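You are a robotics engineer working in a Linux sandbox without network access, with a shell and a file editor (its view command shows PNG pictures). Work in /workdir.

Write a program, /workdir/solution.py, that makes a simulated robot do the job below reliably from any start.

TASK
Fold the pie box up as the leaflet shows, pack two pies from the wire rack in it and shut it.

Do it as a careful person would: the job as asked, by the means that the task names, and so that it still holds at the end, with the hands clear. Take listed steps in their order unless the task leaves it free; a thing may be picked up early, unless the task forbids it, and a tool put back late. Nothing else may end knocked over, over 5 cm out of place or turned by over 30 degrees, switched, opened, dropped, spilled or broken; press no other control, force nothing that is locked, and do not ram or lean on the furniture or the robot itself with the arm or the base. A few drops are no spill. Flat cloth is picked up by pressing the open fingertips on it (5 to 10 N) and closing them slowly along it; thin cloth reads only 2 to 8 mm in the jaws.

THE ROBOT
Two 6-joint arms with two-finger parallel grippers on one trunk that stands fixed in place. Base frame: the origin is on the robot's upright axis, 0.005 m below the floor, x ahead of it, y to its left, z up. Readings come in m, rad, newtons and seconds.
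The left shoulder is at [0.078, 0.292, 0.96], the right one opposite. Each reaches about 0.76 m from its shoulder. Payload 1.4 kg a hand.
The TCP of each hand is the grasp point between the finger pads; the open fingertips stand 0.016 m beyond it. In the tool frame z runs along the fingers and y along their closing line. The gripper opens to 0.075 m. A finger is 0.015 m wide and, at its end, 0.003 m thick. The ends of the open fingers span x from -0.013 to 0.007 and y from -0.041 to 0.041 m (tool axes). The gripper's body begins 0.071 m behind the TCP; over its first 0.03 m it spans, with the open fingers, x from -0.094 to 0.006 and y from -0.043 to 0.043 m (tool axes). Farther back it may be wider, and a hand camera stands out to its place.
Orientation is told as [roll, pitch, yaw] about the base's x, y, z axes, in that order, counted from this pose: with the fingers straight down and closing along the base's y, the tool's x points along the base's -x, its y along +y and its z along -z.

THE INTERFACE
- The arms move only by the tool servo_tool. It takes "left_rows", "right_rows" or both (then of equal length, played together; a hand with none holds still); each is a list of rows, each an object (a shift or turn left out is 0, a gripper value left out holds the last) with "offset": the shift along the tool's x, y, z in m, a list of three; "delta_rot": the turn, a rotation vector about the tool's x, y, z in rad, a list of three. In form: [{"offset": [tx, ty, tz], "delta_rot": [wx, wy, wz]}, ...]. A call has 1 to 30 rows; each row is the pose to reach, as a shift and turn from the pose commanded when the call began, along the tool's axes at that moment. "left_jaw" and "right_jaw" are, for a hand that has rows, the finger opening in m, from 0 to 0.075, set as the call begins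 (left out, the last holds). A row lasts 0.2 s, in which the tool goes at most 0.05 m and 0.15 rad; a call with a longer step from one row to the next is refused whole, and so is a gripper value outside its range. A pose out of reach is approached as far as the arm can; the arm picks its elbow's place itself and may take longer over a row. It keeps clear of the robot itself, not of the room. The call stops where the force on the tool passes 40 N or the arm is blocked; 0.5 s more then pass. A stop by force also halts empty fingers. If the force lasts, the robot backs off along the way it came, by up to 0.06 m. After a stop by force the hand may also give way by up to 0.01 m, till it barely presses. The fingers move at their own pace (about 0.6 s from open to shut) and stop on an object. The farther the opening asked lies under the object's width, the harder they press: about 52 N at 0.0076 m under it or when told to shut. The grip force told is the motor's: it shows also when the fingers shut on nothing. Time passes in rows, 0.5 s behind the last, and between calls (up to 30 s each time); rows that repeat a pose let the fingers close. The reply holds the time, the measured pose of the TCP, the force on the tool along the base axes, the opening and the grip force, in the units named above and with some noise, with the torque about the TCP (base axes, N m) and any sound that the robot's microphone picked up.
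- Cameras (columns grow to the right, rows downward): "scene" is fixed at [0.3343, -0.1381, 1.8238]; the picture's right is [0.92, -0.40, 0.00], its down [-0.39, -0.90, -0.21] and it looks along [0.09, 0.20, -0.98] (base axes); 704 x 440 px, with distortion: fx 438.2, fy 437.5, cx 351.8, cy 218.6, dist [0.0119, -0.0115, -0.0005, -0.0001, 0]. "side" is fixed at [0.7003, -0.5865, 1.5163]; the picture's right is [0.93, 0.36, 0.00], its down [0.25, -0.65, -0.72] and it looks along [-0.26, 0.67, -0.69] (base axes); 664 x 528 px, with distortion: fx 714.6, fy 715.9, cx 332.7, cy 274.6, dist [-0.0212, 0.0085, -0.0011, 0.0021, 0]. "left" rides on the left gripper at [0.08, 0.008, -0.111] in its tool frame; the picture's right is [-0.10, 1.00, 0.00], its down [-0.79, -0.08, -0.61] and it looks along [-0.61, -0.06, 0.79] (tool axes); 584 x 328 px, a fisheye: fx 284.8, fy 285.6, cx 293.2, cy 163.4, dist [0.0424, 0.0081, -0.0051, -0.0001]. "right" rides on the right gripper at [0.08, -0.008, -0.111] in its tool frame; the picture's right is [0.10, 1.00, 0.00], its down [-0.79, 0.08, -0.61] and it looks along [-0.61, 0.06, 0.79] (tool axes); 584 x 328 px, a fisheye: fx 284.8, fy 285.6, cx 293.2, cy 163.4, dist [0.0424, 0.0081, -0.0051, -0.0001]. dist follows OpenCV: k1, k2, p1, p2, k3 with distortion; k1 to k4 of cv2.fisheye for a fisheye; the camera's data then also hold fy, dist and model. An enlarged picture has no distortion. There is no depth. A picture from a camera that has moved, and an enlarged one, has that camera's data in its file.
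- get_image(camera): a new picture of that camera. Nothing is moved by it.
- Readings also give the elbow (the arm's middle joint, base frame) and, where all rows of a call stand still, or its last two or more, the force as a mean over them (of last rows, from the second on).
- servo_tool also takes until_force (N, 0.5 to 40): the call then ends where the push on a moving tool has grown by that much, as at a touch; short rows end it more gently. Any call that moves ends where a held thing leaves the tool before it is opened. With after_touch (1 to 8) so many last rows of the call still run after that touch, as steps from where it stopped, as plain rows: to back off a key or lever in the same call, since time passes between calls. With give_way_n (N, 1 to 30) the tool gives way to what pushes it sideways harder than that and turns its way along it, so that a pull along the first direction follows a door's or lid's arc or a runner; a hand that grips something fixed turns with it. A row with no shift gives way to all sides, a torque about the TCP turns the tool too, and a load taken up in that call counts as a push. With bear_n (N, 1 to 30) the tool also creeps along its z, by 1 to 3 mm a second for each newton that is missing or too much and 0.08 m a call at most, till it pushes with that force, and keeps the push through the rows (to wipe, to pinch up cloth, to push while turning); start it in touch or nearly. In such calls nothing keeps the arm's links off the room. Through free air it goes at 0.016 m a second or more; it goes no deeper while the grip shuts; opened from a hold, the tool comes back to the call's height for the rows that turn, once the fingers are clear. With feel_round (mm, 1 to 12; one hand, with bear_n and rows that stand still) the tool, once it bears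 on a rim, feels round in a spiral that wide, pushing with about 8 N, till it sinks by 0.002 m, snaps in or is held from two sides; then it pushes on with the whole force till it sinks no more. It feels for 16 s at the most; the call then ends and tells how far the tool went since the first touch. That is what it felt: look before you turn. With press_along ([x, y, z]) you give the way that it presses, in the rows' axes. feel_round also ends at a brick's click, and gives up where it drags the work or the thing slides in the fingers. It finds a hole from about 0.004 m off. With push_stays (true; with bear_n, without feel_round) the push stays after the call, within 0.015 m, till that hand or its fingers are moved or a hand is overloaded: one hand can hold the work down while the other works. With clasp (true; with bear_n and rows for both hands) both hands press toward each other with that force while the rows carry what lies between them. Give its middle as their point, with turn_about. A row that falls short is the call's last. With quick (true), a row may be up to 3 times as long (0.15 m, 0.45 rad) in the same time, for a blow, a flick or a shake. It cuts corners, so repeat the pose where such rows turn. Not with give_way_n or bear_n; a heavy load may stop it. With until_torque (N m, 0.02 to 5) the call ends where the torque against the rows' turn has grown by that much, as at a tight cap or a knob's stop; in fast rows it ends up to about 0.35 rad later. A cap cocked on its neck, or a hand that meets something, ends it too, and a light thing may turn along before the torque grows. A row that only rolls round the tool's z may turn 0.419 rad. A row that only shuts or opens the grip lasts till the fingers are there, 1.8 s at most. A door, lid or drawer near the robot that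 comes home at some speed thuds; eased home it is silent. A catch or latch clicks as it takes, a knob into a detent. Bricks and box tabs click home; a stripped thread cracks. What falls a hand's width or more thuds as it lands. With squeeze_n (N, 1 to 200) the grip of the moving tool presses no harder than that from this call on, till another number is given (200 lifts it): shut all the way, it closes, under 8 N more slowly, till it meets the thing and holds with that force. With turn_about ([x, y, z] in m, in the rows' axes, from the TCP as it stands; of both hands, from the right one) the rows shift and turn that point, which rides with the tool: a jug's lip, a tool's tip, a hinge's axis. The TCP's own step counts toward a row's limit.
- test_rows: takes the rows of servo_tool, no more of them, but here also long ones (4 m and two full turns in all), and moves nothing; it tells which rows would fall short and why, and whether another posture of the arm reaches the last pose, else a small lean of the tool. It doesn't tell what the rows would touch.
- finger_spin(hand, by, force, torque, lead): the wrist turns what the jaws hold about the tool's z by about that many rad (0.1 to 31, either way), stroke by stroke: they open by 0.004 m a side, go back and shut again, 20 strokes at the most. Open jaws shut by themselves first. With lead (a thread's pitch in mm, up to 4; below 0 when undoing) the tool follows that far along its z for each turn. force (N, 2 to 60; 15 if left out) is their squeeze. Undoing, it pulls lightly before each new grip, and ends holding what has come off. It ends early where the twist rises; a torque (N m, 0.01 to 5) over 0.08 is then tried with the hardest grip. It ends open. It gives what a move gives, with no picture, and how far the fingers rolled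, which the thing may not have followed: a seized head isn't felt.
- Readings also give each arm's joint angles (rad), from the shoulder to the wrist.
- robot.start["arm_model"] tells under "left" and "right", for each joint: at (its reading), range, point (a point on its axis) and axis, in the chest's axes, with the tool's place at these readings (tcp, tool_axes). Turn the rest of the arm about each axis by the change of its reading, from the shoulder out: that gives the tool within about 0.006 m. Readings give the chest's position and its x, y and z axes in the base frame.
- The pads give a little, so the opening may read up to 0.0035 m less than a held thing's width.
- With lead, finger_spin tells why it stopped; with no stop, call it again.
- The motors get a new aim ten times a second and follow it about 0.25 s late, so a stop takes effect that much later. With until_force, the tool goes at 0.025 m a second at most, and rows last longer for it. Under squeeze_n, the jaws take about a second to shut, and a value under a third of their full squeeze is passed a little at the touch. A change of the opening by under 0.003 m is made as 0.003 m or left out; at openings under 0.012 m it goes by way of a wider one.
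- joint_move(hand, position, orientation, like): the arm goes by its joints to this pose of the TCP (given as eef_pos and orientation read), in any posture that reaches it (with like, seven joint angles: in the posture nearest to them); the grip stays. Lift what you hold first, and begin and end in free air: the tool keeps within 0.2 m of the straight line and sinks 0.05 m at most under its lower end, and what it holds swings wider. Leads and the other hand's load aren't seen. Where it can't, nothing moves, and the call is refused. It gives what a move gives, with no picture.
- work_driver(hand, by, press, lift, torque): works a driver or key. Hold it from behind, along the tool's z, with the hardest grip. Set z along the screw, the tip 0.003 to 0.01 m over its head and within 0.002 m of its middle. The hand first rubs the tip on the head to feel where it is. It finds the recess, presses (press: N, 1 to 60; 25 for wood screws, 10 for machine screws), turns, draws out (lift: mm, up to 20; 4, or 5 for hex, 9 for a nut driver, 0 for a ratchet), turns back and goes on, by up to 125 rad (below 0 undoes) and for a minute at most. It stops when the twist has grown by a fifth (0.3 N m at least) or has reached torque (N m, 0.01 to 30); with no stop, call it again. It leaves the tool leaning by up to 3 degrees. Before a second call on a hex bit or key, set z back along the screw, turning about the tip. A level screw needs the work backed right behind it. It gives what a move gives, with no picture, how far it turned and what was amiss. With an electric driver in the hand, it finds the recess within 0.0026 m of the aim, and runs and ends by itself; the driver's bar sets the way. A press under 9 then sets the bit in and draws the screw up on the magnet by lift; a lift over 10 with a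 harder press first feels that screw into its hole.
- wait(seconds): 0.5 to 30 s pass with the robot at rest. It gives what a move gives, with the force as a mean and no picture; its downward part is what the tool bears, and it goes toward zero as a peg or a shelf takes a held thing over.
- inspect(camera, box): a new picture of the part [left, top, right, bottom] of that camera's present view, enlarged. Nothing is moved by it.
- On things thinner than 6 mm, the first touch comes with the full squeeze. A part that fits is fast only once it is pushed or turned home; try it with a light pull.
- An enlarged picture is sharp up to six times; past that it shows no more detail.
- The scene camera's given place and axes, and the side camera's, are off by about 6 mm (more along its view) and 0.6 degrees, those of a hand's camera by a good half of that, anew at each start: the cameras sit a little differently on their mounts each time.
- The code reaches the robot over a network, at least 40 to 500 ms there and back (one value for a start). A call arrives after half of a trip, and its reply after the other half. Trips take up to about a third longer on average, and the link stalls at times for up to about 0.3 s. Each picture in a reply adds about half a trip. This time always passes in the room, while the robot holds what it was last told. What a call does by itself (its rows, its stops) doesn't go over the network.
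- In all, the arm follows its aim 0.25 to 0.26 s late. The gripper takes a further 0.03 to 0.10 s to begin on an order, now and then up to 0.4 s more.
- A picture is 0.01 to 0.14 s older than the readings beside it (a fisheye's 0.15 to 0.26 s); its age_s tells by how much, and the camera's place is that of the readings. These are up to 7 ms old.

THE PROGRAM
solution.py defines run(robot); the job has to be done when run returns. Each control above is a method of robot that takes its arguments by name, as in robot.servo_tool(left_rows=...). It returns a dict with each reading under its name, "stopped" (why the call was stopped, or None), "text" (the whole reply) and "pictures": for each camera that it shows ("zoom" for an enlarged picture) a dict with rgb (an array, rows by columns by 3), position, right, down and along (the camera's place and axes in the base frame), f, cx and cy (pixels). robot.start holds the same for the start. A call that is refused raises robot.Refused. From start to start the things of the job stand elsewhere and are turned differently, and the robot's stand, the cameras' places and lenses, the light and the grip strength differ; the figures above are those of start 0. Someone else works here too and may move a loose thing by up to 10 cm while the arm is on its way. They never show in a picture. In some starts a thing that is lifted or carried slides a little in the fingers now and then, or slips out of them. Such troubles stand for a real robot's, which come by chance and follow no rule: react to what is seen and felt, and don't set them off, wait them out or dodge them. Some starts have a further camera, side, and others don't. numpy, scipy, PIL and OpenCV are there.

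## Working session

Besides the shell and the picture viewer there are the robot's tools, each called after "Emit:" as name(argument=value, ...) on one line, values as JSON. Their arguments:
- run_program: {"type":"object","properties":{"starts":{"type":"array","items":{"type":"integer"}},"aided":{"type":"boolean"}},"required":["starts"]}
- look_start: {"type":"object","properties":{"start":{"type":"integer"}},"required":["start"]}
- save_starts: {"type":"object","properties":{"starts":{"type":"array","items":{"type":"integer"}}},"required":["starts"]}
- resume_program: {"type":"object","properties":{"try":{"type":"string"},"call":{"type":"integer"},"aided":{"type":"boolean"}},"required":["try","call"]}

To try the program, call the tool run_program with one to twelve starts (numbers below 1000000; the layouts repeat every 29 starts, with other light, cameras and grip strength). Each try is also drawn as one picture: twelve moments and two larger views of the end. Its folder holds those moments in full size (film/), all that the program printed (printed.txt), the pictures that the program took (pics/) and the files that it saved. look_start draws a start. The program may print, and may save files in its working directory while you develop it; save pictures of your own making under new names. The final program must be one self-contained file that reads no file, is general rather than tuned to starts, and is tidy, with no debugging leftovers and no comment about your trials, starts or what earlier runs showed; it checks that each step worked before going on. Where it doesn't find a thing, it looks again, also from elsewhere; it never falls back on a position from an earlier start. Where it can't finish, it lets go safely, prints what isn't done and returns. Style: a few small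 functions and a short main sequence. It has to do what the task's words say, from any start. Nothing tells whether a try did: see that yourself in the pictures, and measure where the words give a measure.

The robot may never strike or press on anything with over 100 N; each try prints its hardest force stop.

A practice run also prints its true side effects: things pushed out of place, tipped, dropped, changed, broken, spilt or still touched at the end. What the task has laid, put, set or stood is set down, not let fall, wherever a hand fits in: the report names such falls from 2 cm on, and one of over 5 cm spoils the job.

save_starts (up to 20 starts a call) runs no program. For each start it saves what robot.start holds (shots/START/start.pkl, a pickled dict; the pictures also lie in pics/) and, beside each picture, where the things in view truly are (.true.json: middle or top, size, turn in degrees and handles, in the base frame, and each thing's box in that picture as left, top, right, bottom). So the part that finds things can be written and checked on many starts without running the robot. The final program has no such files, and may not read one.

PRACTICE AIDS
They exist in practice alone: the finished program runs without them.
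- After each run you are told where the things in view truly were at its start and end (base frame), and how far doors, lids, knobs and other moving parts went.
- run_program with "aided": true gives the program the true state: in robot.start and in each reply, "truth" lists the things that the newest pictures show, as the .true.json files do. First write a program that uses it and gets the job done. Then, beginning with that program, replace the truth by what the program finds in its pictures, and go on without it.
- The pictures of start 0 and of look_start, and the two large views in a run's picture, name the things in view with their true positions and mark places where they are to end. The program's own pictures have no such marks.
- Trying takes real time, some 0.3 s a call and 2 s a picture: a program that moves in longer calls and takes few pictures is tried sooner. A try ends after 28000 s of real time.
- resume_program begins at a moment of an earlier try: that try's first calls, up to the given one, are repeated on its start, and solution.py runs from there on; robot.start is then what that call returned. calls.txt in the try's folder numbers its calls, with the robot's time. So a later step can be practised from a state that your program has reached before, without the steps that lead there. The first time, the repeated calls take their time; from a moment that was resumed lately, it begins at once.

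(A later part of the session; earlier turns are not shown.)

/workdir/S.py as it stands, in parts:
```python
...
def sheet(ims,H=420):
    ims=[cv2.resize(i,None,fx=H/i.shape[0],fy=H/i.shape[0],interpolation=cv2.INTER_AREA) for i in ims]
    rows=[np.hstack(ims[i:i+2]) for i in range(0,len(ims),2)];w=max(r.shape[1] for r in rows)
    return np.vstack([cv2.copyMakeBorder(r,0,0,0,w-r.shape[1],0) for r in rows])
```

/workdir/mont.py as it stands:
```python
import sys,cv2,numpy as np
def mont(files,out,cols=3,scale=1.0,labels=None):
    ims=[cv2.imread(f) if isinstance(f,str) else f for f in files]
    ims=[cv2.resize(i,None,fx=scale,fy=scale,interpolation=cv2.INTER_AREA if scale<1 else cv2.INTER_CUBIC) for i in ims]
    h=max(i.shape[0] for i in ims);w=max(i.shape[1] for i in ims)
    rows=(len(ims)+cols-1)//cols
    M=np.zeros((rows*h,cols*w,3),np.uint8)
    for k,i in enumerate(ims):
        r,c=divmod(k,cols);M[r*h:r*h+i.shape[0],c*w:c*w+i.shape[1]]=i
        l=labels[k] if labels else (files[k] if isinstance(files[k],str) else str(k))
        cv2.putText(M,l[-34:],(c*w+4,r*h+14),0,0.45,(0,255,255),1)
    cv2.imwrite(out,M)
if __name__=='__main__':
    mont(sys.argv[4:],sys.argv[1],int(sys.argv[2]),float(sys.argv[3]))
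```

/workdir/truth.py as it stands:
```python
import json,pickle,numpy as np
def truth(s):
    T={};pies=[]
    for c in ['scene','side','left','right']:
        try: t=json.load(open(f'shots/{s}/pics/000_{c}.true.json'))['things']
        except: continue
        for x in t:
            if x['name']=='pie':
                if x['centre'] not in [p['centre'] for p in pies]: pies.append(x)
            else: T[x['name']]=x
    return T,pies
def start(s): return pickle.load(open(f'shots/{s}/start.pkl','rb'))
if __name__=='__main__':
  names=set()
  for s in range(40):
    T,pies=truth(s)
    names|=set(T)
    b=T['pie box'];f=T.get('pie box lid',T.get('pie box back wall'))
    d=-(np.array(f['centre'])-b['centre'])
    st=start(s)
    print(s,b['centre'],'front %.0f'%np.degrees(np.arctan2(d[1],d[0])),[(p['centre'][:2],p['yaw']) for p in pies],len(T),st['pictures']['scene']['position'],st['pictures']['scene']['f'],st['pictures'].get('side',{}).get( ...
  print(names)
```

```bash
cd /workdir && cat s/g_fold.py s/h_pies.py s/i_main.py
```

```text
# ---------------------------------------------------------------- folding

FLIPS = (1, -1)


def other(hand):
    return HANDS[hand == "left"]


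def upright(pitch, *rest):
    return (pitch / 60) ** 2


def holding_plans(rig, hand, xs):
    """Shut fingers that hold the blank down at a spot."""
    def aims(x, y, spin, roll, pitch):
        spot = place(rig.box.frame, [x, y, 0])
        aim = fingers(pose(rz(heading(spot - rig.arms[hand].foot) + 90 + spin), spot), (0, 0, 0), roll, 0, pitch, 1, -1)
        return [aim, raised(aim, 50)]
    return rig.plans(hand, aims, xs, (-35, 0, 35), (-90, -45, 0, 45, 90), (-35, -18, 0, 18, 35), (0, 15, 30), down=20,
                     dislike=lambda x, y, spin, roll, pitch: (y / 150) ** 2 + (roll ** 2 + pitch ** 2) / 8000
                     + 20 * (place(inv(rig.brink) @ rig.box.frame, [x, y, 0])[0] < 25))


def steadying_plans(rig):
    """Shut fingers that lie on the front wall's top with their slanted edge, leaning away from the lid."""
    def aims(y, spin, lean):
        point = np.array([-14.0, 0, 3.5])
        aim = Aim(rig.box.frame @ pose(rz(spin) @ DOWN @ ry(lean), [65, y, 53]) @ pose(at=-point), point, 0)
        return [aim, raised(aim, 40)]
    return rig.plans("right", aims, (0, -25, 25), (0, -20, 20, -40, 40), (55, 48), touching=FRONT + EARS, down=20,
                     dislike=lambda y, spin, lean: (y / 80) ** 2 + (spin / 80) ** 2)


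def either(rig, aims_of, *choices, **options):
    return sorted((plan for hand in HANDS for plan in rig.plans(hand, aims_of, *choices, **options)), key=lambda plan: plan.cost)


def hold_down(rig, plan, start, along=0, down=20):
    """One hand holds the box down while the other gets ready."""
    come_to_box(rig, **{other(plan.hand): start, plan.hand: raised(plan.aims[0], 12)})
    rig.press(plan.hand, plan.aims[0], (along, 0, -down))


def ease_off(rig, plan):
    rig.move(plan.hand, plan.aims[0], plan.aims[0], raised(plan.aims[0], 15))


def lift_edge(rig, hand, aim, edge, roll):
    """One fingertip holds the flat card down; the other is squeezed against the edge and lifts it as the hand rolls."""
    rig.press(hand, aim(0, 0, -2.6, 72), (0, 0, -20), beside=aim(-2, 10, -2.6, 75))
    rig.grip(hand, 0, squeeze=8)
    rig.move(hand, *[aim(1 + 8 * part, 0, roll * part, 70.5 - 8 * part) for part in np.linspace(0, 1, 9)],
             push=(0, 0, -20), jaw=0, squeeze=16)
    rep("lifted", hand)
    rig.move(hand, *[aim(9, 3, roll - 2, rig.arms[hand].jaw)] * 2)
    rig.move(hand, aim(3, 10, roll - 7, 66), aim(0, 12, 0, 72), jaw=75)


def bend_edge(rig, hand, aim, edge, roll):
    """Span the panel from its crease to its edge and roll the hand."""
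    rig.press(hand, aim(0, 0, -2.6, edge + 12), (0, 0, -11), beside=aim(-3, 10, -2.6, edge + 18))
    rig.move(hand, aim(3, 0, roll, rig.grip(hand, 0, squeeze=13)), push=(0, 0, -8), swing=0.08)
    rig.wait(2)
    rep("bent", hand)
    width = rig.arms[hand].jaw
    eased = max(0.62 * roll - 11 - 0.38 * np.degrees(np.arccos(min(width / 51, 1))), 0)
    rig.move(hand, aim(3, 1, eased, width))
    rig.move(hand, *[aim(width / 3 - 20, 8, eased, 60 + width / 4)] * 2, aim(width / 2 - 25, 12, 0, 75), jaw=75)


def overbend(rig, hand, aim, edge, roll):
    """One fingertip holds the card down inside while the other closes and pushes the panel far over."""
    rig.press(hand, aim(-2, 0, -2.6, 72), (0, 0, -16), beside=aim(0, 10, -2.6, 75))
    for width, inward in zip((64, 58, 52, 46, 40, 35, 30, 26), (0, 0, 0, 0, 0, 3, 6, 8)):
        rig.move(hand, aim(-inward, 0, roll, width), push=(0, 0, -22 - inward / 4), jaw=width, swing=0.07)
        rep("over", hand)
    rig.wait(6)
    rep("bent", hand)
    for width in (38, 50, 62, 75):
        rig.move(hand, aim(0, 0, roll, width), push=(0, 0, -14), jaw=width)
    rig.move(hand, aim(4, 10, 0, 75))


def crease(rig, name):
    """Bend a panel of the lying blank a stage farther toward upright, with one hand."""
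    hinge, length, angle = rig.box.hinge(name), rig.box.length(name), rig.box.angles[name]
    edge = length * cos(angle) + CARD * sin(angle)
    if angle < 7:
        stroke, foot, widths, rolls, after = lift_edge, edge - 71.3, (75, 60), [22.5], 10
    elif angle < 60:
        stroke, foot, widths, rolls, after = bend_edge, -5, (edge + 18, edge / 3), [48, 38, 28], min(angle + 24, 68)
    else:
        stroke, foot, widths, rolls, after = overbend, max(-length - 10, edge - 69), (75, 8), [33], 87

    def aim(x, z, roll, width, *way):
        return fingers(hinge, (foot + x, 0, z), roll, width, *way or plan.way[1:], -1)

    def aims(roll, *way):
        return [aim(0, z, -3, widths[0], *way) for z in (15, 0)] + [aim(0, 0, roll, width, *way) for width in widths]
    cost, plan = best([either(rig, aims, rolls, (0, -10, 10, 20, -20), FLIPS, touching=(name,), down=22,
                              dislike=lambda roll, pitch, flip: (rolls[0] - roll) / 12 + abs(pitch) / 20)])
    yield cost
    come_to_box(rig, **{plan.hand: plan.aims[0]})
    stroke(rig, plan.hand, aim, edge, plan.way[0])
    rig.box = rig.box.folded({name: after})


def sprung(angle):
    """The angle that a crease keeps after it was held at this one."""
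    return 0.63 * (angle - 14)


def pinch(box, name, grip, askew=0, width=3):
    """Jaws on the two faces of a panel.

    A grip tells how far from the crease and along it the fingers end, from which side they come, and which way round.
    """
    angle, (radius, along, side, flip) = box.angles[name], grip
    return fingers(box.hinge(name), (radius * cos(angle), along, radius * sin(angle)), angle + askew - 90, width, side * flip, flip)


def drag(rig, spots, shift, touching=()):
    """Bear on a lying thing with shut fingers at one of the spots and slide it over the table."""
    def aims(hand, spot, spin, tilt):
        rot = rz(heading(spot + shift / 2 - rig.arms[hand].foot)) @ ry(-tilt) @ rz(90 + spin)
        return [fingers(pose(rot, spot + part * shift), (0, 0, 0), 0, 0, 0, 1) for part in (0, 0.5, 1)]
    _, plan = best(*([rig.plans(hand, aims, [hand], spots, (0, 45, -45, 90, -90), range(0, 61, 10), touching=touching, down=12,
                                dislike=lambda hand, spot, spin, tilt: upright(tilt) + abs(spin) / 300)] for hand in HANDS))
    hand, (start, _, end) = plan.hand, plan.aims
    rig.approach(**{hand: raised(start, 25)})
    rig.press(hand, start, (0, 0, -10))
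    rig.move(hand, start, start, push=(4.5 * unit(shift) - [0, 0, 10]) @ rig.box.frame[:3, :3])
    rig.move(hand, end, end, push=(4.5 * unit(shift) - [0, 0, 10]) @ rig.box.frame[:3, :3], step=8)
    rep("dragged", hand, snap=True)
    rig.move(hand, end, end, end)
    rig.move(hand, raised(end, 25))


def standing_sides(box):
    return [name for name in SIDES if box.angles[name] > 55]


def lead_box(rig, boxes, sides):
    """Take the box by one of these sides, which sets that side upright, and lead it through these states."""
    def aims(name, *grip):
        steps = [pinch(box.folded({name: min(box.angles[name] + 15, 92)}), name, (20, *grip)) for box in boxes]
        return [drawn_back(steps[0], 50)._replace(width=34), *steps, drawn_back(steps[-1], 50)]
    cost, plan = best([either(rig, aims, sides, (0, -20, 20), (0, 15, -15, 30, -30, 40, -40), FLIPS,
                              touching=SIDES, boxes=boxes[:1] + boxes + boxes[-1:])])
    yield cost
    back, *steps, away = plan.aims
    come_to_box(rig, **{plan.hand: back})
    rig.move(plan.hand, steps[0])
    rig.take(plan.hand)
    rig.move(plan.hand, *[raised(aim, 2) for aim in steps], steps[-1], step=10, swing=0.05)
    rep("led", plan.hand)
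    rig.box = boxes[-1]
    rig.grip(plan.hand, 25)
    rig.move(plan.hand, away)


def square_side(rig, name):
    return lead_box(rig, [rig.box], [name])


def shift_box(rig, frame):
    return lead_box(rig, [Box(one, rig.box.angles) for one in through([rig.box.frame, frame], 40, 0.2)], standing_sides(rig.box))


def tip_box(rig, name, end):
    """Tip the box over a wall's crease and back, so that the table folds that wall."""
    hinge, angles = rig.box.hinge(name), np.linspace(0, end, round(end / 14))
    return lead_box(rig, [Box(hinge @ pose(ry(angle)) @ inv(hinge) @ rig.box.frame, {**rig.box.angles, name: max(angle, sprung(end) - 5)})
                          for angle in [*angles, end, end, *angles[::-1]]], SIDES)


def turn_panel(rig, name, ends, grips, touching=()):
    """Take a panel by its faces and turn it about its crease while the other hand holds the box down.

    Jaws that start askew turn the panel as they shut, which spares the wrist some of the turn.
    """
    box, start = rig.box, rig.box.angles[name]
    spots = [-30, 0, 30] + [-200, -150, -95] * int(box.angles["back wall"] < 6) + [95, 160] * int(box.angles["front wall"] < 6)

    def aims(end, grip, askew, count=5):
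        ready = pinch(box, name, grip, askew, 34 + 0.8 * askew)
        return [drawn_back(ready, 45), ready] + [pinch(box.folded({name: angle}), name, grip)
                                                 for angle in np.linspace(start + askew, end, count)]

    def dislike(end, grip, askew):
        return ends.index(end) * 0.7 + grips.index(grip) / len(grips) / 3 + askew / 100
    works = [rig.plans(hand, aims, ends, grips, (0, 25, 45), touching=(name, *touching), dislike=dislike) for hand in HANDS]
    cost, work, hold = best(*((work, holding_plans(rig, other(work[0].hand), spots)) for work in works if work))
    yield cost
    (end, grip, askew), (back, ready, taken, *turned) = work.way, aims(*work.way, 10)
    hold_down(rig, hold, back, down=16)
    rig.move(work.hand, ready)
    rep("ready", work.hand, snap=True)
    rig.move(work.hand, taken, step=8, jaw=20 + askew / 4)
    rig.take(work.hand)
    rig.move(work.hand, *turned, swing=0.13)
    rig.wait(3)
    rep("turned", work.hand, snap=True)
    rig.box = box.folded({name: sprung(end)})
    eased = [pinch(box.folded({name: angle}), name, grip) for angle in np.linspace(end, max(sprung(end), start + askew), 9)]
    rig.move(work.hand, *eased, swing=0.14)
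    rig.grip(work.hand, 18)
    rig.move(work.hand, drawn_back(eased[-1], 45))
    ease_off(rig, hold)


def fold_in(rig, name):
    """Fold an ear or a wing so far over that it stays square; where the wrist can't turn that far, part of the way.

    Fingers whose wide side faces the crease have to lean away from it, and on a wing they would meet the flap.
    """
    up = int(np.sign(rig.box.hinge(name)[2, 1]))
    radius, along, last, touching = (46, 3, 160, ()) if name in EARS else (34, 8, 156, LID[1:3])
    sides = [(side, up) for side in (90, 80, 100, 70, 110, 60)] + [(side, -up) for side in (75, 65, 85, 55) if name in EARS]
    return turn_panel(rig, name, [last] + [end for end in (135, 105) if sprung(end) > rig.box.angles[name] + 15],
                      [(radius, along * up, side * up, flip) for side, flip in sides], touching)


def fold_flap(rig):
    """The flap is left springy, so that it clamps the shut lid."""
    return turn_panel(rig, "flap", [104], list(product([20], [0], (0, 20, -20, 40, -40, 60, -60), FLIPS)))


# The upper fingertip (x, z), the hand's roll and its opening, from the front wall's crease.
ROLL_UP = [(120, 22, -35, 0), (90, 22, -40, 0), (76, 52, -45, 15), (57, 73, -45, 30), (34, 86, -45, 44), (12, 90, -45, 44),
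           (-3, 90, -43, 44), (-13, 83, -41, 44), (-17, 72, -39, 44), (-18, 62, -37, 44), (-18, 55, -36, 48),
           (-19, 50, -35, 48), (-20, 49, -35, 48), (-26, 53, -33, 54), (-33, 54, -30, 60), (-39, 52, -25, 66)]
ROLL_IN = [(-41, 46, -19, 66), (-41, 40, -13, 66), (-39, 33, -7, 66), (-36, 27, -3, 62), (-33, 21, 0, 57), (-29, 16, 0, 51),
           (-26, 14, 0, 45)]


def clinch(rig, hand, aim):
    """Pinch the double wall hard, which takes its tabs to the slots, then lightly, and stroke them down into them."""
    rig.move(hand, aim, jaw=30)
    if rig.grip(hand, 0) > 12:
        raise Trouble("the front wall does not close")
    rep("pinch", hand)
    rig.grip(hand, 0, squeeze=10)
    rig.move(hand, *[aim] * 12, push=(0, 0, -19))
    rep("stroked", hand)
    rig.move(hand, *[aim] * 3)
    rig.grip(hand, 75)


def roll_front(rig):
    """A finger rolls the front wall up and the inner wall over the ears."""
    def aims(path, *way):
        return [fingers(rig.box.hinge("front wall"), (x, 0, z), roll, width, *way, -1) for x, z, roll, width in path]
    works = rig.plans("right", lambda *way: aims((ROLL_UP + ROLL_IN)[1::3], *way), (-10, 0, 10, 20, 30), FLIPS,
                      touching=FRONT + EARS[:2], dislike=upright)
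    cost, work, hold = best([works, works and holding_plans(rig, "left", (-45, -32, -20))])
    yield cost
    steps = aims(ROLL_UP, *work.way)
    hold_down(rig, hold, drawn_back(steps[0], 25), down=19)
    rig.force(10, right=steps)
    rig.force(18, right=aims(ROLL_IN, *work.way))
    clinch(rig, "right", *aims([(-8, 16, 0, 10)], *work.way))
    rig.box = rig.box.folded(dict(zip(FRONT, (90, 80, 100))))
    ease_off(rig, hold)


def press_tabs(rig):
    """Close the double wall if its tabs have not clicked yet, then press on its top over each of them."""
    def aims(spin, lean, flip):
        wall = rig.box.hinge("front wall") @ pose(at=[-3.2, 0, 0])
        return [fingers(wall, (0, 0, 16), 0, 70, lean, flip)] + [
            fingers(wall @ pose(rz(spin), [0, y, 52]), (0, 0, 0), 0, 0, 0, flip) for y in (-40, 40)]
    cost, plan = best([either(rig, aims, (90, -90, 50, -50), (0, -15, 15), FLIPS, touching=FRONT + EARS, down=22,
                              dislike=lambda spin, lean, flip: upright(lean) - abs(spin) / 90 + 1)])
    yield cost
    low, *tops = plan.aims
    if rig.clicks < 2:
        come_to_box(rig, **{plan.hand: low})
        clinch(rig, plan.hand, low)
    come_to_box(rig, **{plan.hand: raised(tops[0], 15)})
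    for aim in tops:
        rig.press(plan.hand, aim, (0, 0, -12))
        rig.move(plan.hand, aim, aim, push=(0, 0, -22))
        rep("tab", plan.hand)
        rig.move(plan.hand, aim, aim, raised(aim, 15))
    if rig.clicks > 1:
        rig.box = rig.seen = rig.box.folded(dict.fromkeys(FRONT + SIDES + EARS[:2], 90))
        rig.loose = LID


def behind(box, wall, name, radius, gap=CARD + 1):
    """A spot on the outer face of a panel, so far from its crease, as seen from the crease of a wall."""
    return place(inv(box.hinge(wall)) @ box.hinge(name) @ pose(ry(-box.angles[name])), [radius, 0, -gap])


def astride(frame, upper, lower, *way):
    """A hand with its two fingertips at two spots, or with the upper one there where it would lie too flat."""
    span = (lower - upper)[::2]
    return fingers(frame, upper, max(heading(span), -62), min(norm(span), 74, upper[2] - 8), *way, -1)


def shut_lid(rig):
    """The left hand brings back wall and lid over and holds them; the right tucks the flap in behind the front wall."""
    box, sag = rig.box, rig.box.angles["lid"]
    swing = [(wall, sag, 62 * (sag < 25)) for wall in np.linspace(box.angles["back wall"] - 6, 91, 6)]
    swing += [(91, sag, radius) for radius in (20, 40) if sag >= 25] + [(91, lid, 62) for lid in np.arange(56, sag + 6, -8)[::-1]]
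    tuck = [(63, flap) for flap in np.linspace(box.angles["flap"], 104, 7)] + [(lid, 104) for lid in (63, 63, 66, 69, 72, 74)]
    leave = [(76, 2), (78, 4), (80, 7), (81, 10), (82, 14), (83, 20), (84, 30)]

    def pushers(steps, *way):
        bent = [(box.folded({"back wall": wall, "lid": lid}), radius) for wall, lid, radius in steps]
        return [astride(box.hinge("back wall"), behind(one, "back wall", "lid", radius), behind(one, "back wall", "back wall", 38, 0), *way)
                for one, radius in bent]

    def tuckers(*way):
        spots = [behind(box.folded({"back wall": 90, "lid": lid, "flap": flap}), "front wall", "flap", 32) for lid, flap in tuck]
        spots += [spots[-1] + [away, 0, 2 + away / 2] for _, away in leave]
        return [fingers(box.hinge("front wall"), spot, max(-25 - 4 * i, -50), 0, *way) for i, spot in enumerate(spots)]
    cost, left, right = best([
        rig.plans("left", lambda *way: [drawn_back(*pushers(swing[:1], *way), 70), *pushers(swing[::3] + [(91, 90, 62)], *way)],
                  (0, 15, -15, 30, -30), FLIPS, touching=LID + EARS, dislike=upright),
        rig.plans("right", lambda *way: tuckers(*way)[::6], (0, 15, -15, 30, -30), FLIPS, touching=FRONT + EARS, dislike=upright)])
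    more, _, hold = best([[left], steadying_plans(rig)])
    yield max(cost, more)

    def holding(lids):
        return pushers([(91, lid, 62) for lid in lids], *left.way)
    steps, tucks = pushers(swing, *left.way), tuckers(*right.way)
    hold_down(rig, hold, drawn_back(steps[0], 70), along=-5, down=18)
    rig.force(17, left=steps)
    ease_off(rig, hold)
    rig.move("right", drawn_back(raised(hold.aims[0], 15), 70))
    rep("released", "left", snap=True)
    rig.force(17, left=holding([60, 63, 63]))
    rig.travel({"right": rig.arms["right"].solve(drawn_back(tucks[0], 30).tool)})
    rig.force(20, left=holding([lid for lid, _ in tuck + leave]), right=tucks)
    rep("tucked", "left", snap=True)
    *steps, shut = holding([87, 89])
    rig.force(20, left=[*steps, shut])
    rig.wait(5)
    rep("pressed", "left", snap=True)
    rig.move("left", shut, shut, raised(shut, 30), step=5)
    rig.box = box.folded(dict.fromkeys(LID, 90))
    rep("up", "left", snap=True)


# ---------------------------------------------------------------- packing

PITCHES = (0, 10, -10, 20, -20, 30, 40)


def pie_grip(frame, width, pitch, flip):
    return drawn_back(fingers(frame, (0, 0, 8), 0, width, pitch, flip), -9)


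def loose_pies(rig):
    return [pie for pie in rig.pies if not rig.box.holds(pie)]


def picking_cost(rig, pie):
    plans = either(rig, lambda *way: [pie_grip(pie, 75, *way), raised(pie_grip(pie, 75, *way), 60)], PITCHES, FLIPS,
                   touching=("rack", 0, 1), dislike=upright)
    return plans[0].cost if plans else np.inf


def slide_rack(rig, shift):
    drag(rig, place(rig.rack, grid([-83, 0, 83], [-45, 0, 45], [2.5])), shift, ("rack",))
    rig.rack = pose(at=shift) @ rig.rack


def pull_rack(rig):
    """Draw the rack toward the arms until they reach its pies."""
    shifts = grid(range(-280, 1, 20), range(-160, 261, 20), [0])
    paths = pose(at=np.multiply.outer(np.linspace(0, 1, 6), shifts)) @ rig.rack
    outline = rim(oblong(*RACK), 15)[:, 0]
    gaps = room(rig, paths, outline, outline, rig.box.solids() + rig.obstacles(["rack", 0, 1]))
    shifts = shifts[gaps.min(0) >= min(gaps[0, 0], 20)]
    costs = [max(picking_cost(rig, pose(at=shift) @ pie) for pie in loose_pies(rig)) + norm(shift) / 300 for shift in shifts]
    yield min(costs)
    slide_rack(rig, shifts[np.argmin(costs)])
    rig.pies = [pie if rig.box.holds(pie) else rig.rack for pie in rig.pies]


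def return_rack(rig):
    yield 0
    slide_rack(rig, (rig.rack_home - rig.rack)[:3, 3])


def pack_pie(rig):
    """Take the nearer loose pie and set it down along a free side of the box."""
    index = min((0, 1), key=lambda i: (rig.box.holds(rig.pies[i]), norm(rig.pies[i][:2, 3])))
    pie, second = rig.pies[index], rig.pies[1 - index]
    side = -np.sign(place(inv(rig.box.frame), second[:3, 3])[1]) if rig.box.holds(second) else 1

    def bed(spin):
        return rig.box.frame @ pose(rz(spin), [-5, 33 * side, 9.5])

    def aims(spin, *way):
        take, put = pie_grip(pie, 75, *way), pie_grip(bed(spin), 58, *way)
        over = [raised(aim, put.tool[2, 3] + 70 - aim.tool[2, 3]) for aim in (take, put)]
        return [take, *(put._replace(tool=tool) for tool in between(over[0].tool, over[1].tool, 6)), put]
    cost, plan = best([either(rig, aims, (90, -90), PITCHES, FLIPS, touching=("rack", index),
                              dislike=lambda spin, *way: upright(*way))])
    yield cost
    hand, (take, *over, put) = plan.hand, plan.aims
    come_to_box(rig, **{hand: over[0]._replace(width=75)})
    found, seen = find_pie(rig.view(hand), patch(pie, 30))
    rep("hover %.2f %s" % (seen, (inv(pie) @ found)[:2, [0, 3]].T.ravel()), plain=True)
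    if seen < 0.45 or (np.abs((inv(pie) @ found)[0, [1, 3]]) > [0.2, 8]).any() or abs((inv(pie) @ found)[1, 3]) > 10:
        raise Trouble("the pie has been moved")
    rig.move(hand, take, step=10)
    rig.grip(hand, 0, squeeze=4)
    rig.wait(1.5)
    rep("pie %.1f" % rig.reply[hand + "_grasp_force"], hand, snap=True)
    rig.carrying = True
    for aims, step in ((over[:1], 12), (over + over[-1:], 20), ([raised(put, 10)], 10), ([put], 3)):
        if not 35 < rig.arms[hand].jaw < 55:
            raise Trouble("the pie is not in the jaws")
        rig.move(hand, *aims, step=step)
    rig.carrying = False
    rep("set", hand, snap=True)
    rig.grip(hand, 58)
    rig.move(hand, over[-1], step=10)
    rig.pies[index] = bed(plan.way[0])


# ---------------------------------------------------------------- the job

HANDY = np.array([385, 150, -85])      # x, y and heading at which both arms reach all of the box


def room(rig, frames, outline, feet, solids):
    """For each frame, how far a thing's outline there stays from other things, and its feet from the table's edge."""
    return np.minimum(clearance(place(frames, outline), 0, solids), place(inv(rig.brink) @ frames, feet)[..., 0].min(-1))


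def spot_of(box):
    return np.r_[box.frame[:2, 3], (heading(box.frame[:, 0]) + 180) % 360 - 180]


def frame_at(rig, spots):
    return pose(rz(spots[..., 2]), spots * [1, 1, 0] + [0, 0, rig.box.frame[2, 3]])


def free_spots(rig):
    """Places (x, y, heading) to which the box can be slid, the handiest first."""
    here = spot_of(rig.box)
    spots = grid(range(310, 511, 25), range(-90, 311, 40), range(-121, -24, 12) if standing_sides(rig.box) else here[2:])
    paths = frame_at(rig, np.linspace(here, spots, 12))
    outline, solids = Box(pose(), rig.box.angles).edges()[::8, 0], [COLUMN, *rig.obstacles()]
    gaps = room(rig, paths, outline, grid([-69, 69], [-82, 82], [0]), solids)
    lying = grid([-180 * (rig.box.angles["back wall"] < 15), 150 * (rig.box.angles["front wall"] < 15)], [0], [0])
    spots = spots[(gaps.min(0) >= min(gaps[0, 0], 5) - 3) & (np.minimum(gaps[-1], room(rig, paths[-1], outline, lying, solids)) > 12)]
    return spots[np.argsort(norm((spots - HANDY) / [35, 70, 16], axis=1) + norm((spots - here) / [100, 150, 40], axis=1))]


def easy_spot(rig, step, args):
    """Where the arms can do a step with ease; the box stays where it is unless that is much worse."""
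    def cost(frame):
        trial = copy(rig)
        trial.box = Box(frame, rig.box.angles)
        with suppress(Trouble):
            return next(step(trial, *args))
        return np.inf
    least, goal, enough = cost(rig.box.frame) - 1.5, spot_of(rig.box), 1.5
    for spot in free_spots(rig) if least > enough else []:
        there = cost(frame_at(rig, spot))
        if there < least:
            least, goal = there, spot
        enough += 0.04 * (there < np.inf)
        if least < enough:
            break
    rep("way %.1f %s" % (least, goal if goal.dtype == int else None), plain=True)
    return goal


def slide_box(rig, goal):
    """Bring the box to a spot, in legs that an arm can do in one grip."""
    for _ in range(8):
        here = spot_of(rig.box)
        way = (goal - here) * [1, 1, bool(standing_sides(rig.box))]
        if norm(way * [1, 1, 3]) < 15:
            return
        if standing_sides(rig.box):
            list(shift_box(rig, frame_at(rig, here + way / np.ceil(norm(way / [190, 190, 65])))))
        else:
            drag(rig, place(rig.box.frame, grid([-90, -40, 0, 40], [-45, 0, 45], [0])), way)
            rig.box = Box(pose(at=way) @ rig.box.frame, rig.box.angles)
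        look_at_box(rig)


def attempt(rig, done, step, *args, tries=4, needed=True, looks=(look_at_box,)):
    """Repeat a step, looking again each time, until it is done. A step yields its cost before it moves anything."""
    reason = "it did not stay as it should"
    for _ in range(tries):
        if done():
            return
        try:
            rep("== %s %s" % (step.__name__, args), plain=True)
            slide_box(rig, easy_spot(rig, step, args))
            list(step(rig, *args))
        except Trouble as trouble:
            rep("TROUBLE %s" % trouble, *HANDS, trouble=True)
            reason = trouble
            rig.let_go()
        for look in looks:
            look(rig)
    if needed and not done():
        raise Trouble(reason)


def past(rig, name, angle):
    return lambda: rig.box.angles[name] > angle


def raise_sides(rig):
    for name in sorted(SIDES, key=lambda side: rig.box.hinge(side)[0, 3]):
        attempt(rig, past(rig, name, 74), crease, name, tries=12)
        attempt(rig, past(rig, name, 85), crease, name, tries=2, needed=False)


def fold_ears(rig):
    for name in EARS:
        attempt(rig, past(rig, name, 85), fold_in, name, tries=5)


def close_front(rig):
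    def rolled():
        return rig.clicks > 1 or rig.box.angles["front wall"] > 78 and sum(rig.box.angles[name] for name in FRONT) > 235
    attempt(rig, past(rig, "front wall", 15), tip_box, "front wall", 55)
    for last in (False, False, True):
        for name in () if rolled() else SIDES:
            attempt(rig, past(rig, name, 86), square_side, name, tries=1, needed=False)
        attempt(rig, rolled, roll_front, tries=1, needed=last)
    attempt(rig, lambda: rig.loose == LID, press_tabs)


def raise_lid(rig):
    attempt(rig, past(rig, "back wall", 28), tip_box, "back wall", 84)
    for name in WINGS:
        attempt(rig, past(rig, name, 84), fold_in, name, tries=5)
    attempt(rig, past(rig, "flap", 42), fold_flap)


def pack_pies(rig):
    looks = (look_at_box, look_at_pies)
    look_at_pies(rig)
    for left in (1, 0):
        attempt(rig, lambda: all(picking_cost(rig, pie) < 2.5 for pie in loose_pies(rig)), pull_rack, needed=False, looks=looks)
        attempt(rig, lambda: len(loose_pies(rig)) <= left, pack_pie, looks=looks)
    rig.pies = []
    attempt(rig, lambda: norm((rig.rack - rig.rack_home)[:3, 3]) < 25, return_rack, looks=(look_at_box, look_at_rack))


def close_lid(rig):
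    attempt(rig, lambda: rig.box.angles["back wall"] + rig.box.angles["lid"] > 172, shut_lid)


def job(rig):
    for stage in (raise_sides, fold_ears, close_front, raise_lid, pack_pies, close_lid):
        stage(rig)
```

```bash
cd /workdir && cat S.py; ls runs/065_start53/pics | tail -20; cat s/e_rig.py
```

```text
import glob,time,pickle,json,sys,os
os.environ.setdefault('OMP_NUM_THREADS','1');os.environ.setdefault('OPENBLAS_NUM_THREADS','1')
from truth import truth,start
from mont import mont
def rep(*a,**k): pass
def note(*a,**k): pass
for f in sorted(glob.glob('/workdir/s/[a-z]_*.py')): exec(compile(open(f).read(),f,'exec'))
np.set_printoptions(precision=2,suppress=True,linewidth=200)
LOC={'pie box':(0,0),'pie box back wall':(-94.7,0),'pie box front wall':(94.8,0),'pie box lid':(-184.2,0),'pie box lid flap':(-269.1,0),'pie box wall top':(123.7,0),'pie box left side':(0,-107.2),'pie box right side':(0,107.2),'pie box left lid wing':(-187.2,-96.2),'pie box right lid wing':(-187.2,96.2),'pie box left back ear':(-94.2,-107.1),'pie box right back ear':(-94.2,107.1),'pie box left front ear':(95.1,-106.8),'pie box right front ear':(95.1,106.8),'pie box inner wall':(151.8,0)}
def flatbox(T):
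    n=[k for k in LOC if k in T]
    a=np.array([complex(*LOC[k]) for k in n]);b=np.array([complex(*T[k]['centre'][:2]) for k in n])*1000
    r=np.sum((b-b.mean())*np.conj(a-a.mean()));r/=abs(r);o=b.mean()-r*a.mean()
    return pose(rz(np.degrees(np.angle(r))),[o.real,o.imag,(T['pie box']['centre'][2]+sum(T['pie box']['foot_top_z']))/3*1000])
def truebox(s): return flatbox(truth(s)[0])
def diff(A,B): d=inv(A)@B;return np.r_[d[:3,3],heading(d[:3,0])]
def loadpic(f):
    c=json.load(open(f.replace('.png','.json')));c['rgb']=cv2.imread(f)[...,::-1].copy();return c
class R0:
    def __init__(s,st): s.start=st

def sviews(s,fix=True):
    st=start(s);rig=Rig(R0(st));rig.read(st)
    b=[a.balls(a.joints,a.jaw) for a in rig.arms.values()]+[(BEAM,np.full(len(BEAM),70))]
    c,r=map(np.concatenate,zip(*b))
    return [View(st['pictures'][k],camera_pose(st['pictures'][k]),c,r) for k in('scene','side')]
def plan_img(V,z,S=4.2):
    X,Y=np.meshgrid(np.arange(920,20,-S),np.arange(720,-600,-S),indexing='ij');P=np.stack([X,Y,0*X+z],-1)
    im=None
    for v in V:
        i=sample(v.shade,v.spots(P))[...,:3];im=i if im is None else np.where(np.isnan(im),i,im)
    im=np.exp(im);im=np.nan_to_num(im*150/np.nanmedian(im[...,0])).clip(0,255).astype(np.uint8)[...,::-1].copy()
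    return im,lambda p:np.int32(np.stack([(720-p[...,1])/S,(920-p[...,0])/S],-1))
def out(s,r='058'): return pickle.load(open(f'runs/{r}_start{s}/out.pkl','rb'))
def mkview(rig,pic,cam,J={}):
    for h,j in J.items(): rig.arms[h].joints=j
    b=[a.balls(a.joints,a.jaw) for a in rig.arms.values()]+[(BEAM,np.full(len(BEAM),70))]
    a=rig.arms.get(cam)
    return View(pic,a.camera(a.joints,a.slack,a.error) if a else rig.mounts[cam]@camera_pose(pic),*map(np.concatenate,zip(*b)))
def mktours(rig,o):
    T=[]
    for h,(P,J,Sl) in zip(HANDS,o['tours']):
        rig.arms[h].jaw=0
        T.append((np.array([mkview(rig,p,h,{**o['J'],h:j}) for p,j in zip(P,J)]),J,Sl))
    return T
def draw(v,box=None,m=None,k=1):
    im=v.picture['rgb'][...,::-1].copy();im[np.isnan(v.shade[...,0])]//=2;im=cv2.resize(im,None,fx=k,fy=k)
    if box is not None:
        e=box.edges()
        for p in v.spots(e[box.shown(v.camera[:3,3]),0]): cv2.circle(im,np.int32((p+.5)*k),k-1,(0,0,255),-1)
    if m is not None:
        for p in m.spots: cv2.circle(im,np.int32((p+.5)*k),k-1,(255,0,0),-1)
    return im
def dryrig(s):
    f=f'/workdir/v/dry{s}.pkl'
    if not os.path.exists(f):
        V=sviews(s);F=truebox(s);b=find_brink(V,F)[0];pickle.dump((b,find_leaflet(V,F,b)[0]),open(f,'wb'))
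    F=truebox(s);T,pies=truth(s);rig=Rig(R0(start(s)));rig.box=Box(F);rig.brink,rig.leaflet=pickle.load(open(f,'rb'))
    rig.pies=[pose(rz(p['yaw']),[*np.array(p['centre'][:2])*1000,F[2,3]+20]) for p in pies];d=(rig.pies[1]-rig.pies[0])[:3,3]
    rig.rack=pose(rz(heading(d)),rig.pies[0][:3,3]+d/2-[0,0,10])
    for a in rig.arms.values(): a.error[9:12]=np.random.default_rng(s).normal(0,.04,3)
    return rig
SH={'left side':'LS','right side':'RS','left front ear':'LF','right front ear':'RF','left back ear':'LB','right back ear':'RB','front wall':'FW','wall top':'WT','inner wall':'IW','back wall':'BW','lid':'LID','flap':'FL','left wing':'LW','right wing':'RW'}
def shots(r): return pickle.load(open(f'/workdir/runs/{r.replace(":","_start")}/shots.pkl','rb'))
def shot_views(s):
    b=list(s['balls'])+[(BEAM,np.full(len(BEAM),70))];c,r=map(np.concatenate,zip(*b))
    return [View({**p,'rgb':cv2.imdecode(p['rgb'],1)},cam,c,r) for p,cam in s['views']]
def angs(a): return ' '.join('%s%.0f'%(SH[k],v) for k,v in a.items() if k in SH and abs(v)>2)
def sheet(ims,H=420):
    ims=[cv2.resize(i,None,fx=H/i.shape[0],fy=H/i.shape[0],interpolation=cv2.INTER_AREA) for i in ims]
    rows=[np.hstack(ims[i:i+2]) for i in range(0,len(ims),2)];w=max(r.shape[1] for r in rows)
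    return np.vstack([cv2.copyMakeBorder(r,0,0,0,w-r.shape[1],0) for r in rows])
159_right.json
159_right.png
164_zoom.json
164_zoom.png
169_zoom.json
169_zoom.png
173_zoom.json
173_zoom.png
177_zoom.json
177_zoom.png
182_right.json
182_right.png
186_left.json
186_left.png
191_zoom.json
191_zoom.png
195_right.json
195_right.png
200_left.json
200_left.png
# ---------------------------------------------------------------- moving

Aim = namedtuple("Aim", "tool point width")     # pose of a hand, its point that touches, its opening
Plan = namedtuple("Plan", "cost hand way aims centres radii")
TIP = 14.5
TOO_TIGHT = 12      # cost of a plan in which an arm would brush against something
TRUNK = solid(pose(), [(-100, -420, 0), (175, 420, 915)])
COLUMN = solid(pose(), [(-100, -90, 0), (90, 90, 915)])
BEAM = grid([-30, 45, 120], range(-390, 400, 60), [880])       # middles of balls that fill the top of the trunk
TABLE_HEIGHT = 735      # of a common table: the search for the blank begins there


def fingers(frame, at, roll, width, pitch, flip, tip=0):
    """A hand that points down a frame's z and closes along its x, then rolls about y and leans toward its camera.

    The finger on the low side of x (tip -1), that on the high side (1) or their middle (0) ends at the given point.
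    """
    point = np.array([np.clip(pitch, -5.5, 6.5) * abs(tip), tip * flip * width / 2, TIP])
    return Aim(frame @ pose(ry(-roll) @ rz(-90 * flip) @ DOWN @ ry(-pitch), at) @ pose(at=-point), point, width)


def raised(aim, height):
    return aim._replace(tool=pose(at=[0, 0, height]) @ aim.tool)


def drawn_back(aim, way):
    return aim._replace(tool=aim.tool @ pose(at=[0, 0, -way]))


class Rig:
    """The robot with its two arms, and what it knows of the table."""

    def __init__(self, robot):
        self.robot = robot
        self.arms = {hand: Arm(hand, robot.start) for hand in HANDS}
        self.mounts = {name: pose() for name in robot.start["pictures"] if name not in HANDS}      # errors of the fixed cameras
        self.box = Box(pose(at=[0, 0, TABLE_HEIGHT]))
        self.seen = self.box        # as last seen; self.box is as expected now
        self.brink = self.leaflet = self.rack = self.rack_home = pose(at=[2000, 0, 0])     # out of the way until they are found
        self.pies = []
        self.loose = tuple(PANELS)[1:]      # the panels that the tabs don't hold yet
        self.clicks = 0
        self.carrying = False
        self.adrift = False
        self.read(robot.start)

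    def read(self, reply):
        self.reply = reply
        self.clicks += reply["text"].count("click")
        for hand, arm in self.arms.items():
            joints = np.array(reply[hand + "_joint angles"])[JOINTS]
            arm.slack = np.clip(arm.slack + (joints - arm.joints) / 0.004, -1, 1)
            arm.joints, arm.jaw = joints, reply[hand + "_grip_width"] * 1000
        note(self, reply)
        return reply

    def view(self, camera, around=None):
        """A new picture; a fixed camera's can be enlarged round some points."""
        balls = [arm.balls(arm.joints, arm.jaw) for arm in self.arms.values()] + [(BEAM, [70] * len(BEAM))]
        if around is None or camera in HANDS:
            picture = self.robot.get_image(camera=camera)["pictures"][camera]
        else:
            whole = self.robot.start["pictures"][camera]
            spots = pixels(whole, place(inv(self.mounts[camera] @ camera_pose(whole)), around))
            size = np.array(whole["rgb"].shape[1::-1])
            corner = np.clip(spots.min(0), 0, size - 40)
            part = np.r_[corner, np.clip(spots.max(0), corner + 40, size)].astype(int).tolist()
            picture = self.robot.inspect(camera=camera, box=part)["pictures"]["zoom"]
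        arm = self.arms.get(camera)
        where = arm.camera(arm.joints, arm.slack, arm.error) if arm else self.mounts[camera] @ camera_pose(picture)
        return View(picture, where, *map(np.concatenate, zip(*balls)))

    def obstacles(self, but=()):
        things = {"leaflet": solid(self.leaflet @ pose(ry(15)), [(0, -215, 0), (200, 215, 300)]),
                  "rack": solid(self.rack, [(-96, -62, -20), (96, 62, 3)])}
        things.update((index, solid(pie, [(-25, -47, -7), (25, 47, 16)])) for index, pie in enumerate(self.pies)
                      if not self.box.holds(pie))
        return [block for name, block in things.items() if name not in but]

    def send(self, orders, options):
        """One call to the robot, with joint angles for both arms in each row."""
        for (hand, arm), part in zip(self.arms.items(), orders.swapaxes(0, 1)):
            if hand + "_rows" in options or (part != arm.order).any():
                options[hand + "_rows"] = [
                    {"offset": (step[:3, 3] / 1000).tolist(), "delta_rot": rotvec(step[:3, :3]).tolist()}
                    for step in inv(arm.chain(arm.order)[0]) @ arm.chain(part)[0]]
                arm.order = part[-1]
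        return self.read(self.robot.servo_tool(**options))

    def play(self, tracks, loads={}, **options):
        """Run joint tracks together, in at least a row for each entry, while the loads change evenly."""
        count = max(map(len, tracks.values()))
        for count in range(count, 400):
            leads = {hand: self.arms[hand].orders(track, loads.get(hand, 0), count) for hand, track in tracks.items()}
            if all(self.arms[hand].fits_rows(leads[hand]) for hand in tracks):
                break
        for hand, track in tracks.items():
            self.arms[hand].goal, self.arms[hand].load, options[hand + "_rows"] = track[-1], loads.get(hand, np.zeros(6)), []
        orders = np.stack([leads.get(hand, [arm.order] * count) for hand, arm in self.arms.items()], 1)
        while len(orders):
            reply = self.send(orders[:30], options)
            if not reply["stopped"] and "out of reach" not in reply["text"]:
                orders = orders[30:]
                continue
            for arm in self.arms.values():
                arm.order, self.adrift = arm.joints, True
            slip = re.search(r"row (\d+).*left the tool", reply["stopped"] or "")
            if not slip or self.carrying:
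                for arm in self.arms.values():
                    arm.goal, arm.load = arm.joints, np.zeros(6)
                raise Trouble(reply["stopped"] or "a move fell short")
            orders = orders[int(slip[1]) - 1:]       # card has only sprung off a finger: go on from there
            orders = np.concatenate([np.linspace([arm.joints for arm in self.arms.values()], orders[0], 6)[1:-1], orders])

    def track(self, hand, aims, step, swing):
        arm = self.arms[hand]
        track = arm.solve(through([arm.true(arm.goal)] + [aim.tool for aim in aims], step, swing)[1:])
        if arm.leeway(track).min() < 0:
            raise Trouble("out of reach")
        return track

    def move(self, hand, *aims, push=(0, 0, 0), jaw=None, squeeze=200, step=20, swing=0.12):
        """Go straight through the aims, pushing at the last with a force given in the box's axes."""
        track = self.track(hand, aims, step, swing)
        load = self.arms[hand].strain(track[-1], self.box.frame[:3, :3] @ push, aims[-1].point)
        options = {} if jaw is None else {hand + "_jaw": min(jaw, 75) / 1000, "squeeze_n": squeeze}
        self.play({hand: track}, {hand: load}, **options)

    def force(self, most, **paths):
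        """Go through aims against springy card: the motors are led by as much as the card bends the arms, up to a force."""
        for aims in zip(*paths.values()):
            aims = {self.arms[hand]: aim for hand, aim in zip(paths, aims)}
            for _ in range(3):
                jaws = {arm.hand + "_jaw": aim.width / 1000 for arm, aim in aims.items() if abs(aim.width - arm.jaw) > 3}
                self.play({arm.hand: self.track(arm.hand, [aim], 8, 0.07) for arm, aim in aims.items()},
                          {arm.hand: arm.burden(aim.point, most) for arm, aim in aims.items()}, squeeze_n=200, **jaws)
                miss = max(norm((arm.now() - aim.tool)[:3, 3]) for arm, aim in aims.items())
                if miss < 7:
                    break
            rep("force", *paths, snap=True)
            if miss > 24:
                raise Trouble("the card did not give way as it should")

    def grip(self, hand, jaw, squeeze=200):
        arm = self.arms[hand]
        self.play({hand: arm.goal[None]}, {hand: arm.load}, squeeze_n=squeeze, **{hand + "_jaw": jaw / 1000})
        return arm.jaw

    def take(self, hand):
        if not 1 < self.grip(hand, 0) < 8:
            raise Trouble("the jaws did not get hold of the card")

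    def wait(self, seconds):
        self.read(self.robot.wait(seconds=seconds))

    def press(self, hand, aim, push, beside=None):
        """Set the fingertip down gently, then bear on it."""
        self.move(hand, beside or raised(aim, 10))
        self.move(hand, aim, step=3, jaw=aim.width and aim.width + 3)
        self.move(hand, aim, aim, aim, push=push)

    def let_go(self):
        """After trouble: take the push off both hands and open them where they are, wide if they span springy card."""
        self.carrying = False
        for hand, arm in self.arms.items():
            with suppress(Trouble):
                self.play({hand: np.array([arm.joints] * 6)}, squeeze_n=200, **{hand + "_jaw": 0.075 if arm.jaw > 6 else 0.02})

    def regain(self):
        """A stop leaves it unsure what the motors were last told; a move by the joints settles that."""
        for hand, arm in self.arms.items():
            tool = arm.chain(arm.order)[0]
            with suppress(self.robot.Refused):
                self.read(self.robot.joint_move(
                    hand=hand, position=(tool[:3, 3] / 1000).tolist(), like=np.insert(arm.order, 2, 0).tolist(),
                    orientation=Rotation.from_matrix(tool[:3, :3] @ DOWN).as_euler("xyz").tolist()))
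        self.adrift = False

    def aloft(self, hand, joints):
        """The way straight up until the hand is over everything; it leans where its wrist can bend no more."""
        arm = self.arms[hand]
        tool, (centres, radii) = arm.true(joints), arm.balls(joints, 75)
        top = max(self.box.frame[2, 3] + 50, *(self.box.corners(name)[:, 2].max() for name in PANELS))
        rise = max(top + 45 - (centres[:, 2] - radii).min(), 1)
        tools = through([tool, pose(at=[0, 0, rise]) @ tool], 20, 1)
        for _ in range(5):
            track = arm.solve(tools)
            excess = np.maximum(track[:, 3:4] - max(joints[3], arm.limits[1, 3] - 0.08), 0)
            tools[:, :3, :3] = turn(-0.7 * excess * arm.chain(track)[2][:, 3]) @ tools[:, :3, :3]
        return track[:max(1, np.argmin(np.r_[arm.leeway(track), 0] > 0.03))]

    def travel(self, goals, **jaws):
        """Take the hands up, across and down to these joint angles."""
        ups = {hand: self.aloft(hand, self.arms[hand].goal) for hand in goals}
        downs = {hand: self.aloft(hand, goals[hand])[::-1] for hand in goals}
        self.play(ups)
        if self.adrift:
            self.regain()
        count = max(int(np.abs(ups[hand][-1] - downs[hand][0]).sum() / 0.18) + 2 for hand in goals)
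        self.play({hand: np.vstack([np.linspace(ups[hand][-1], downs[hand][0], count), downs[hand]]) for hand in goals},
                  **{hand + "_jaw": jaw / 1000 for hand, jaw in jaws.items()}, **{"squeeze_n": 200} if jaws else {})

    def approach(self, **aims):
        """Bring the hands to these aims, and a hand without one out of the way."""
        self.travel({hand: arm.solve(aims[hand].tool) if hand in aims else arm.rest for hand, arm in self.arms.items()},
                    **{hand: aim.width for hand, aim in aims.items()})

    def plans(self, hand, aims_of, *choices, touching=(), boxes=(), down=0, dislike=lambda *way: 0):
        """The ways to do a move that the arm can reach, also while it is led to press down; the roomiest first."""
        arm, ways = self.arms[hand], list(product(*choices))
        aims = [aims_of(*way) for way in ways]
        tools, points, widths = (np.array(part) for part in zip(*(zip(*each) for each in aims)))
        joints = arm.solve(tools)
        led = joints + arm.strain(joints, [0, 0, -down], points[0, 0])
        (centres, radii), (ordered, _) = arm.balls(joints, widths), arm.balls(led, widths)
        table = solid(self.box.frame, [(-2000, -2000, -500), (2000, 2000, 0)])
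        card = [(np.array([inward for inward, _ in each]), each[0][1]) for each in zip(*(box.solids(touching) for box in boxes or [self.box]))]
        jumps = np.abs(np.diff(joints, axis=1, append=joints[:, -1:])).max(-1) > 2
        room = np.array([np.minimum(arm.leeway(joints) - jumps, arm.leeway(led) + 0.02) * 150 - 5,
                         np.minimum(clearance(centres, radii, [TRUNK]), clearance(ordered, radii, [TRUNK])),
                         clearance(centres, radii, card) * 2,
                         clearance(centres, radii, [table, *self.obstacles(touching)])]).min(-1)
        cost = np.exp(-room / 8).sum(0) + [dislike(*way) for way in ways]
        return [Plan(cost[i], hand, ways[i], aims[i], np.r_[centres[i], ordered[i, :1]], radii)
                for i in np.argsort(cost) if room[:2, i].min() > 0 and cost[i] < TOO_TIGHT]


def best(*options):
    """The cheapest plan, or pair of plans that keep clear of each other; an option lists the plans for one hand or for both."""
    def crowding(one, other=None):
        if other is None:
            return 0
        gaps = cdist(one.centres.reshape(-1, 3), other.centres.reshape(-1, 3))
        gap = (gaps - np.resize(one.radii, len(gaps))[:, None] - np.resize(other.radii, gaps.shape[1])).min()
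        return np.exp((12 - gap) / 8) + np.exp((20 - gap) / 25)
    least, chosen = TOO_TIGHT, None
    for first, *rest in options:
        for plans in product(first[:8], *rest):
            cost = sum(plan.cost for plan in plans)
            if cost < least and cost + crowding(*plans) < least:
                least, chosen = cost + crowding(*plans), plans
    if not chosen:
        raise Trouble("out of reach")
    rep("plan %.2f %s" % (least, [(p.hand[0], round(float(p.cost), 2), p.way) for p in chosen]), plain=True)
    return least, *chosen
```

```bash
cd /workdir && python3 -c "
import cv2,numpy as np
from S import sheet
ims=[cv2.imread(f'runs/065_start53/pics/{n}.png') for n in ['177_zoom','182_right','186_left','191_zoom']]
cv2.imwrite('v/a.jpg',sheet(ims,380))"
```

```text
(no output)
```

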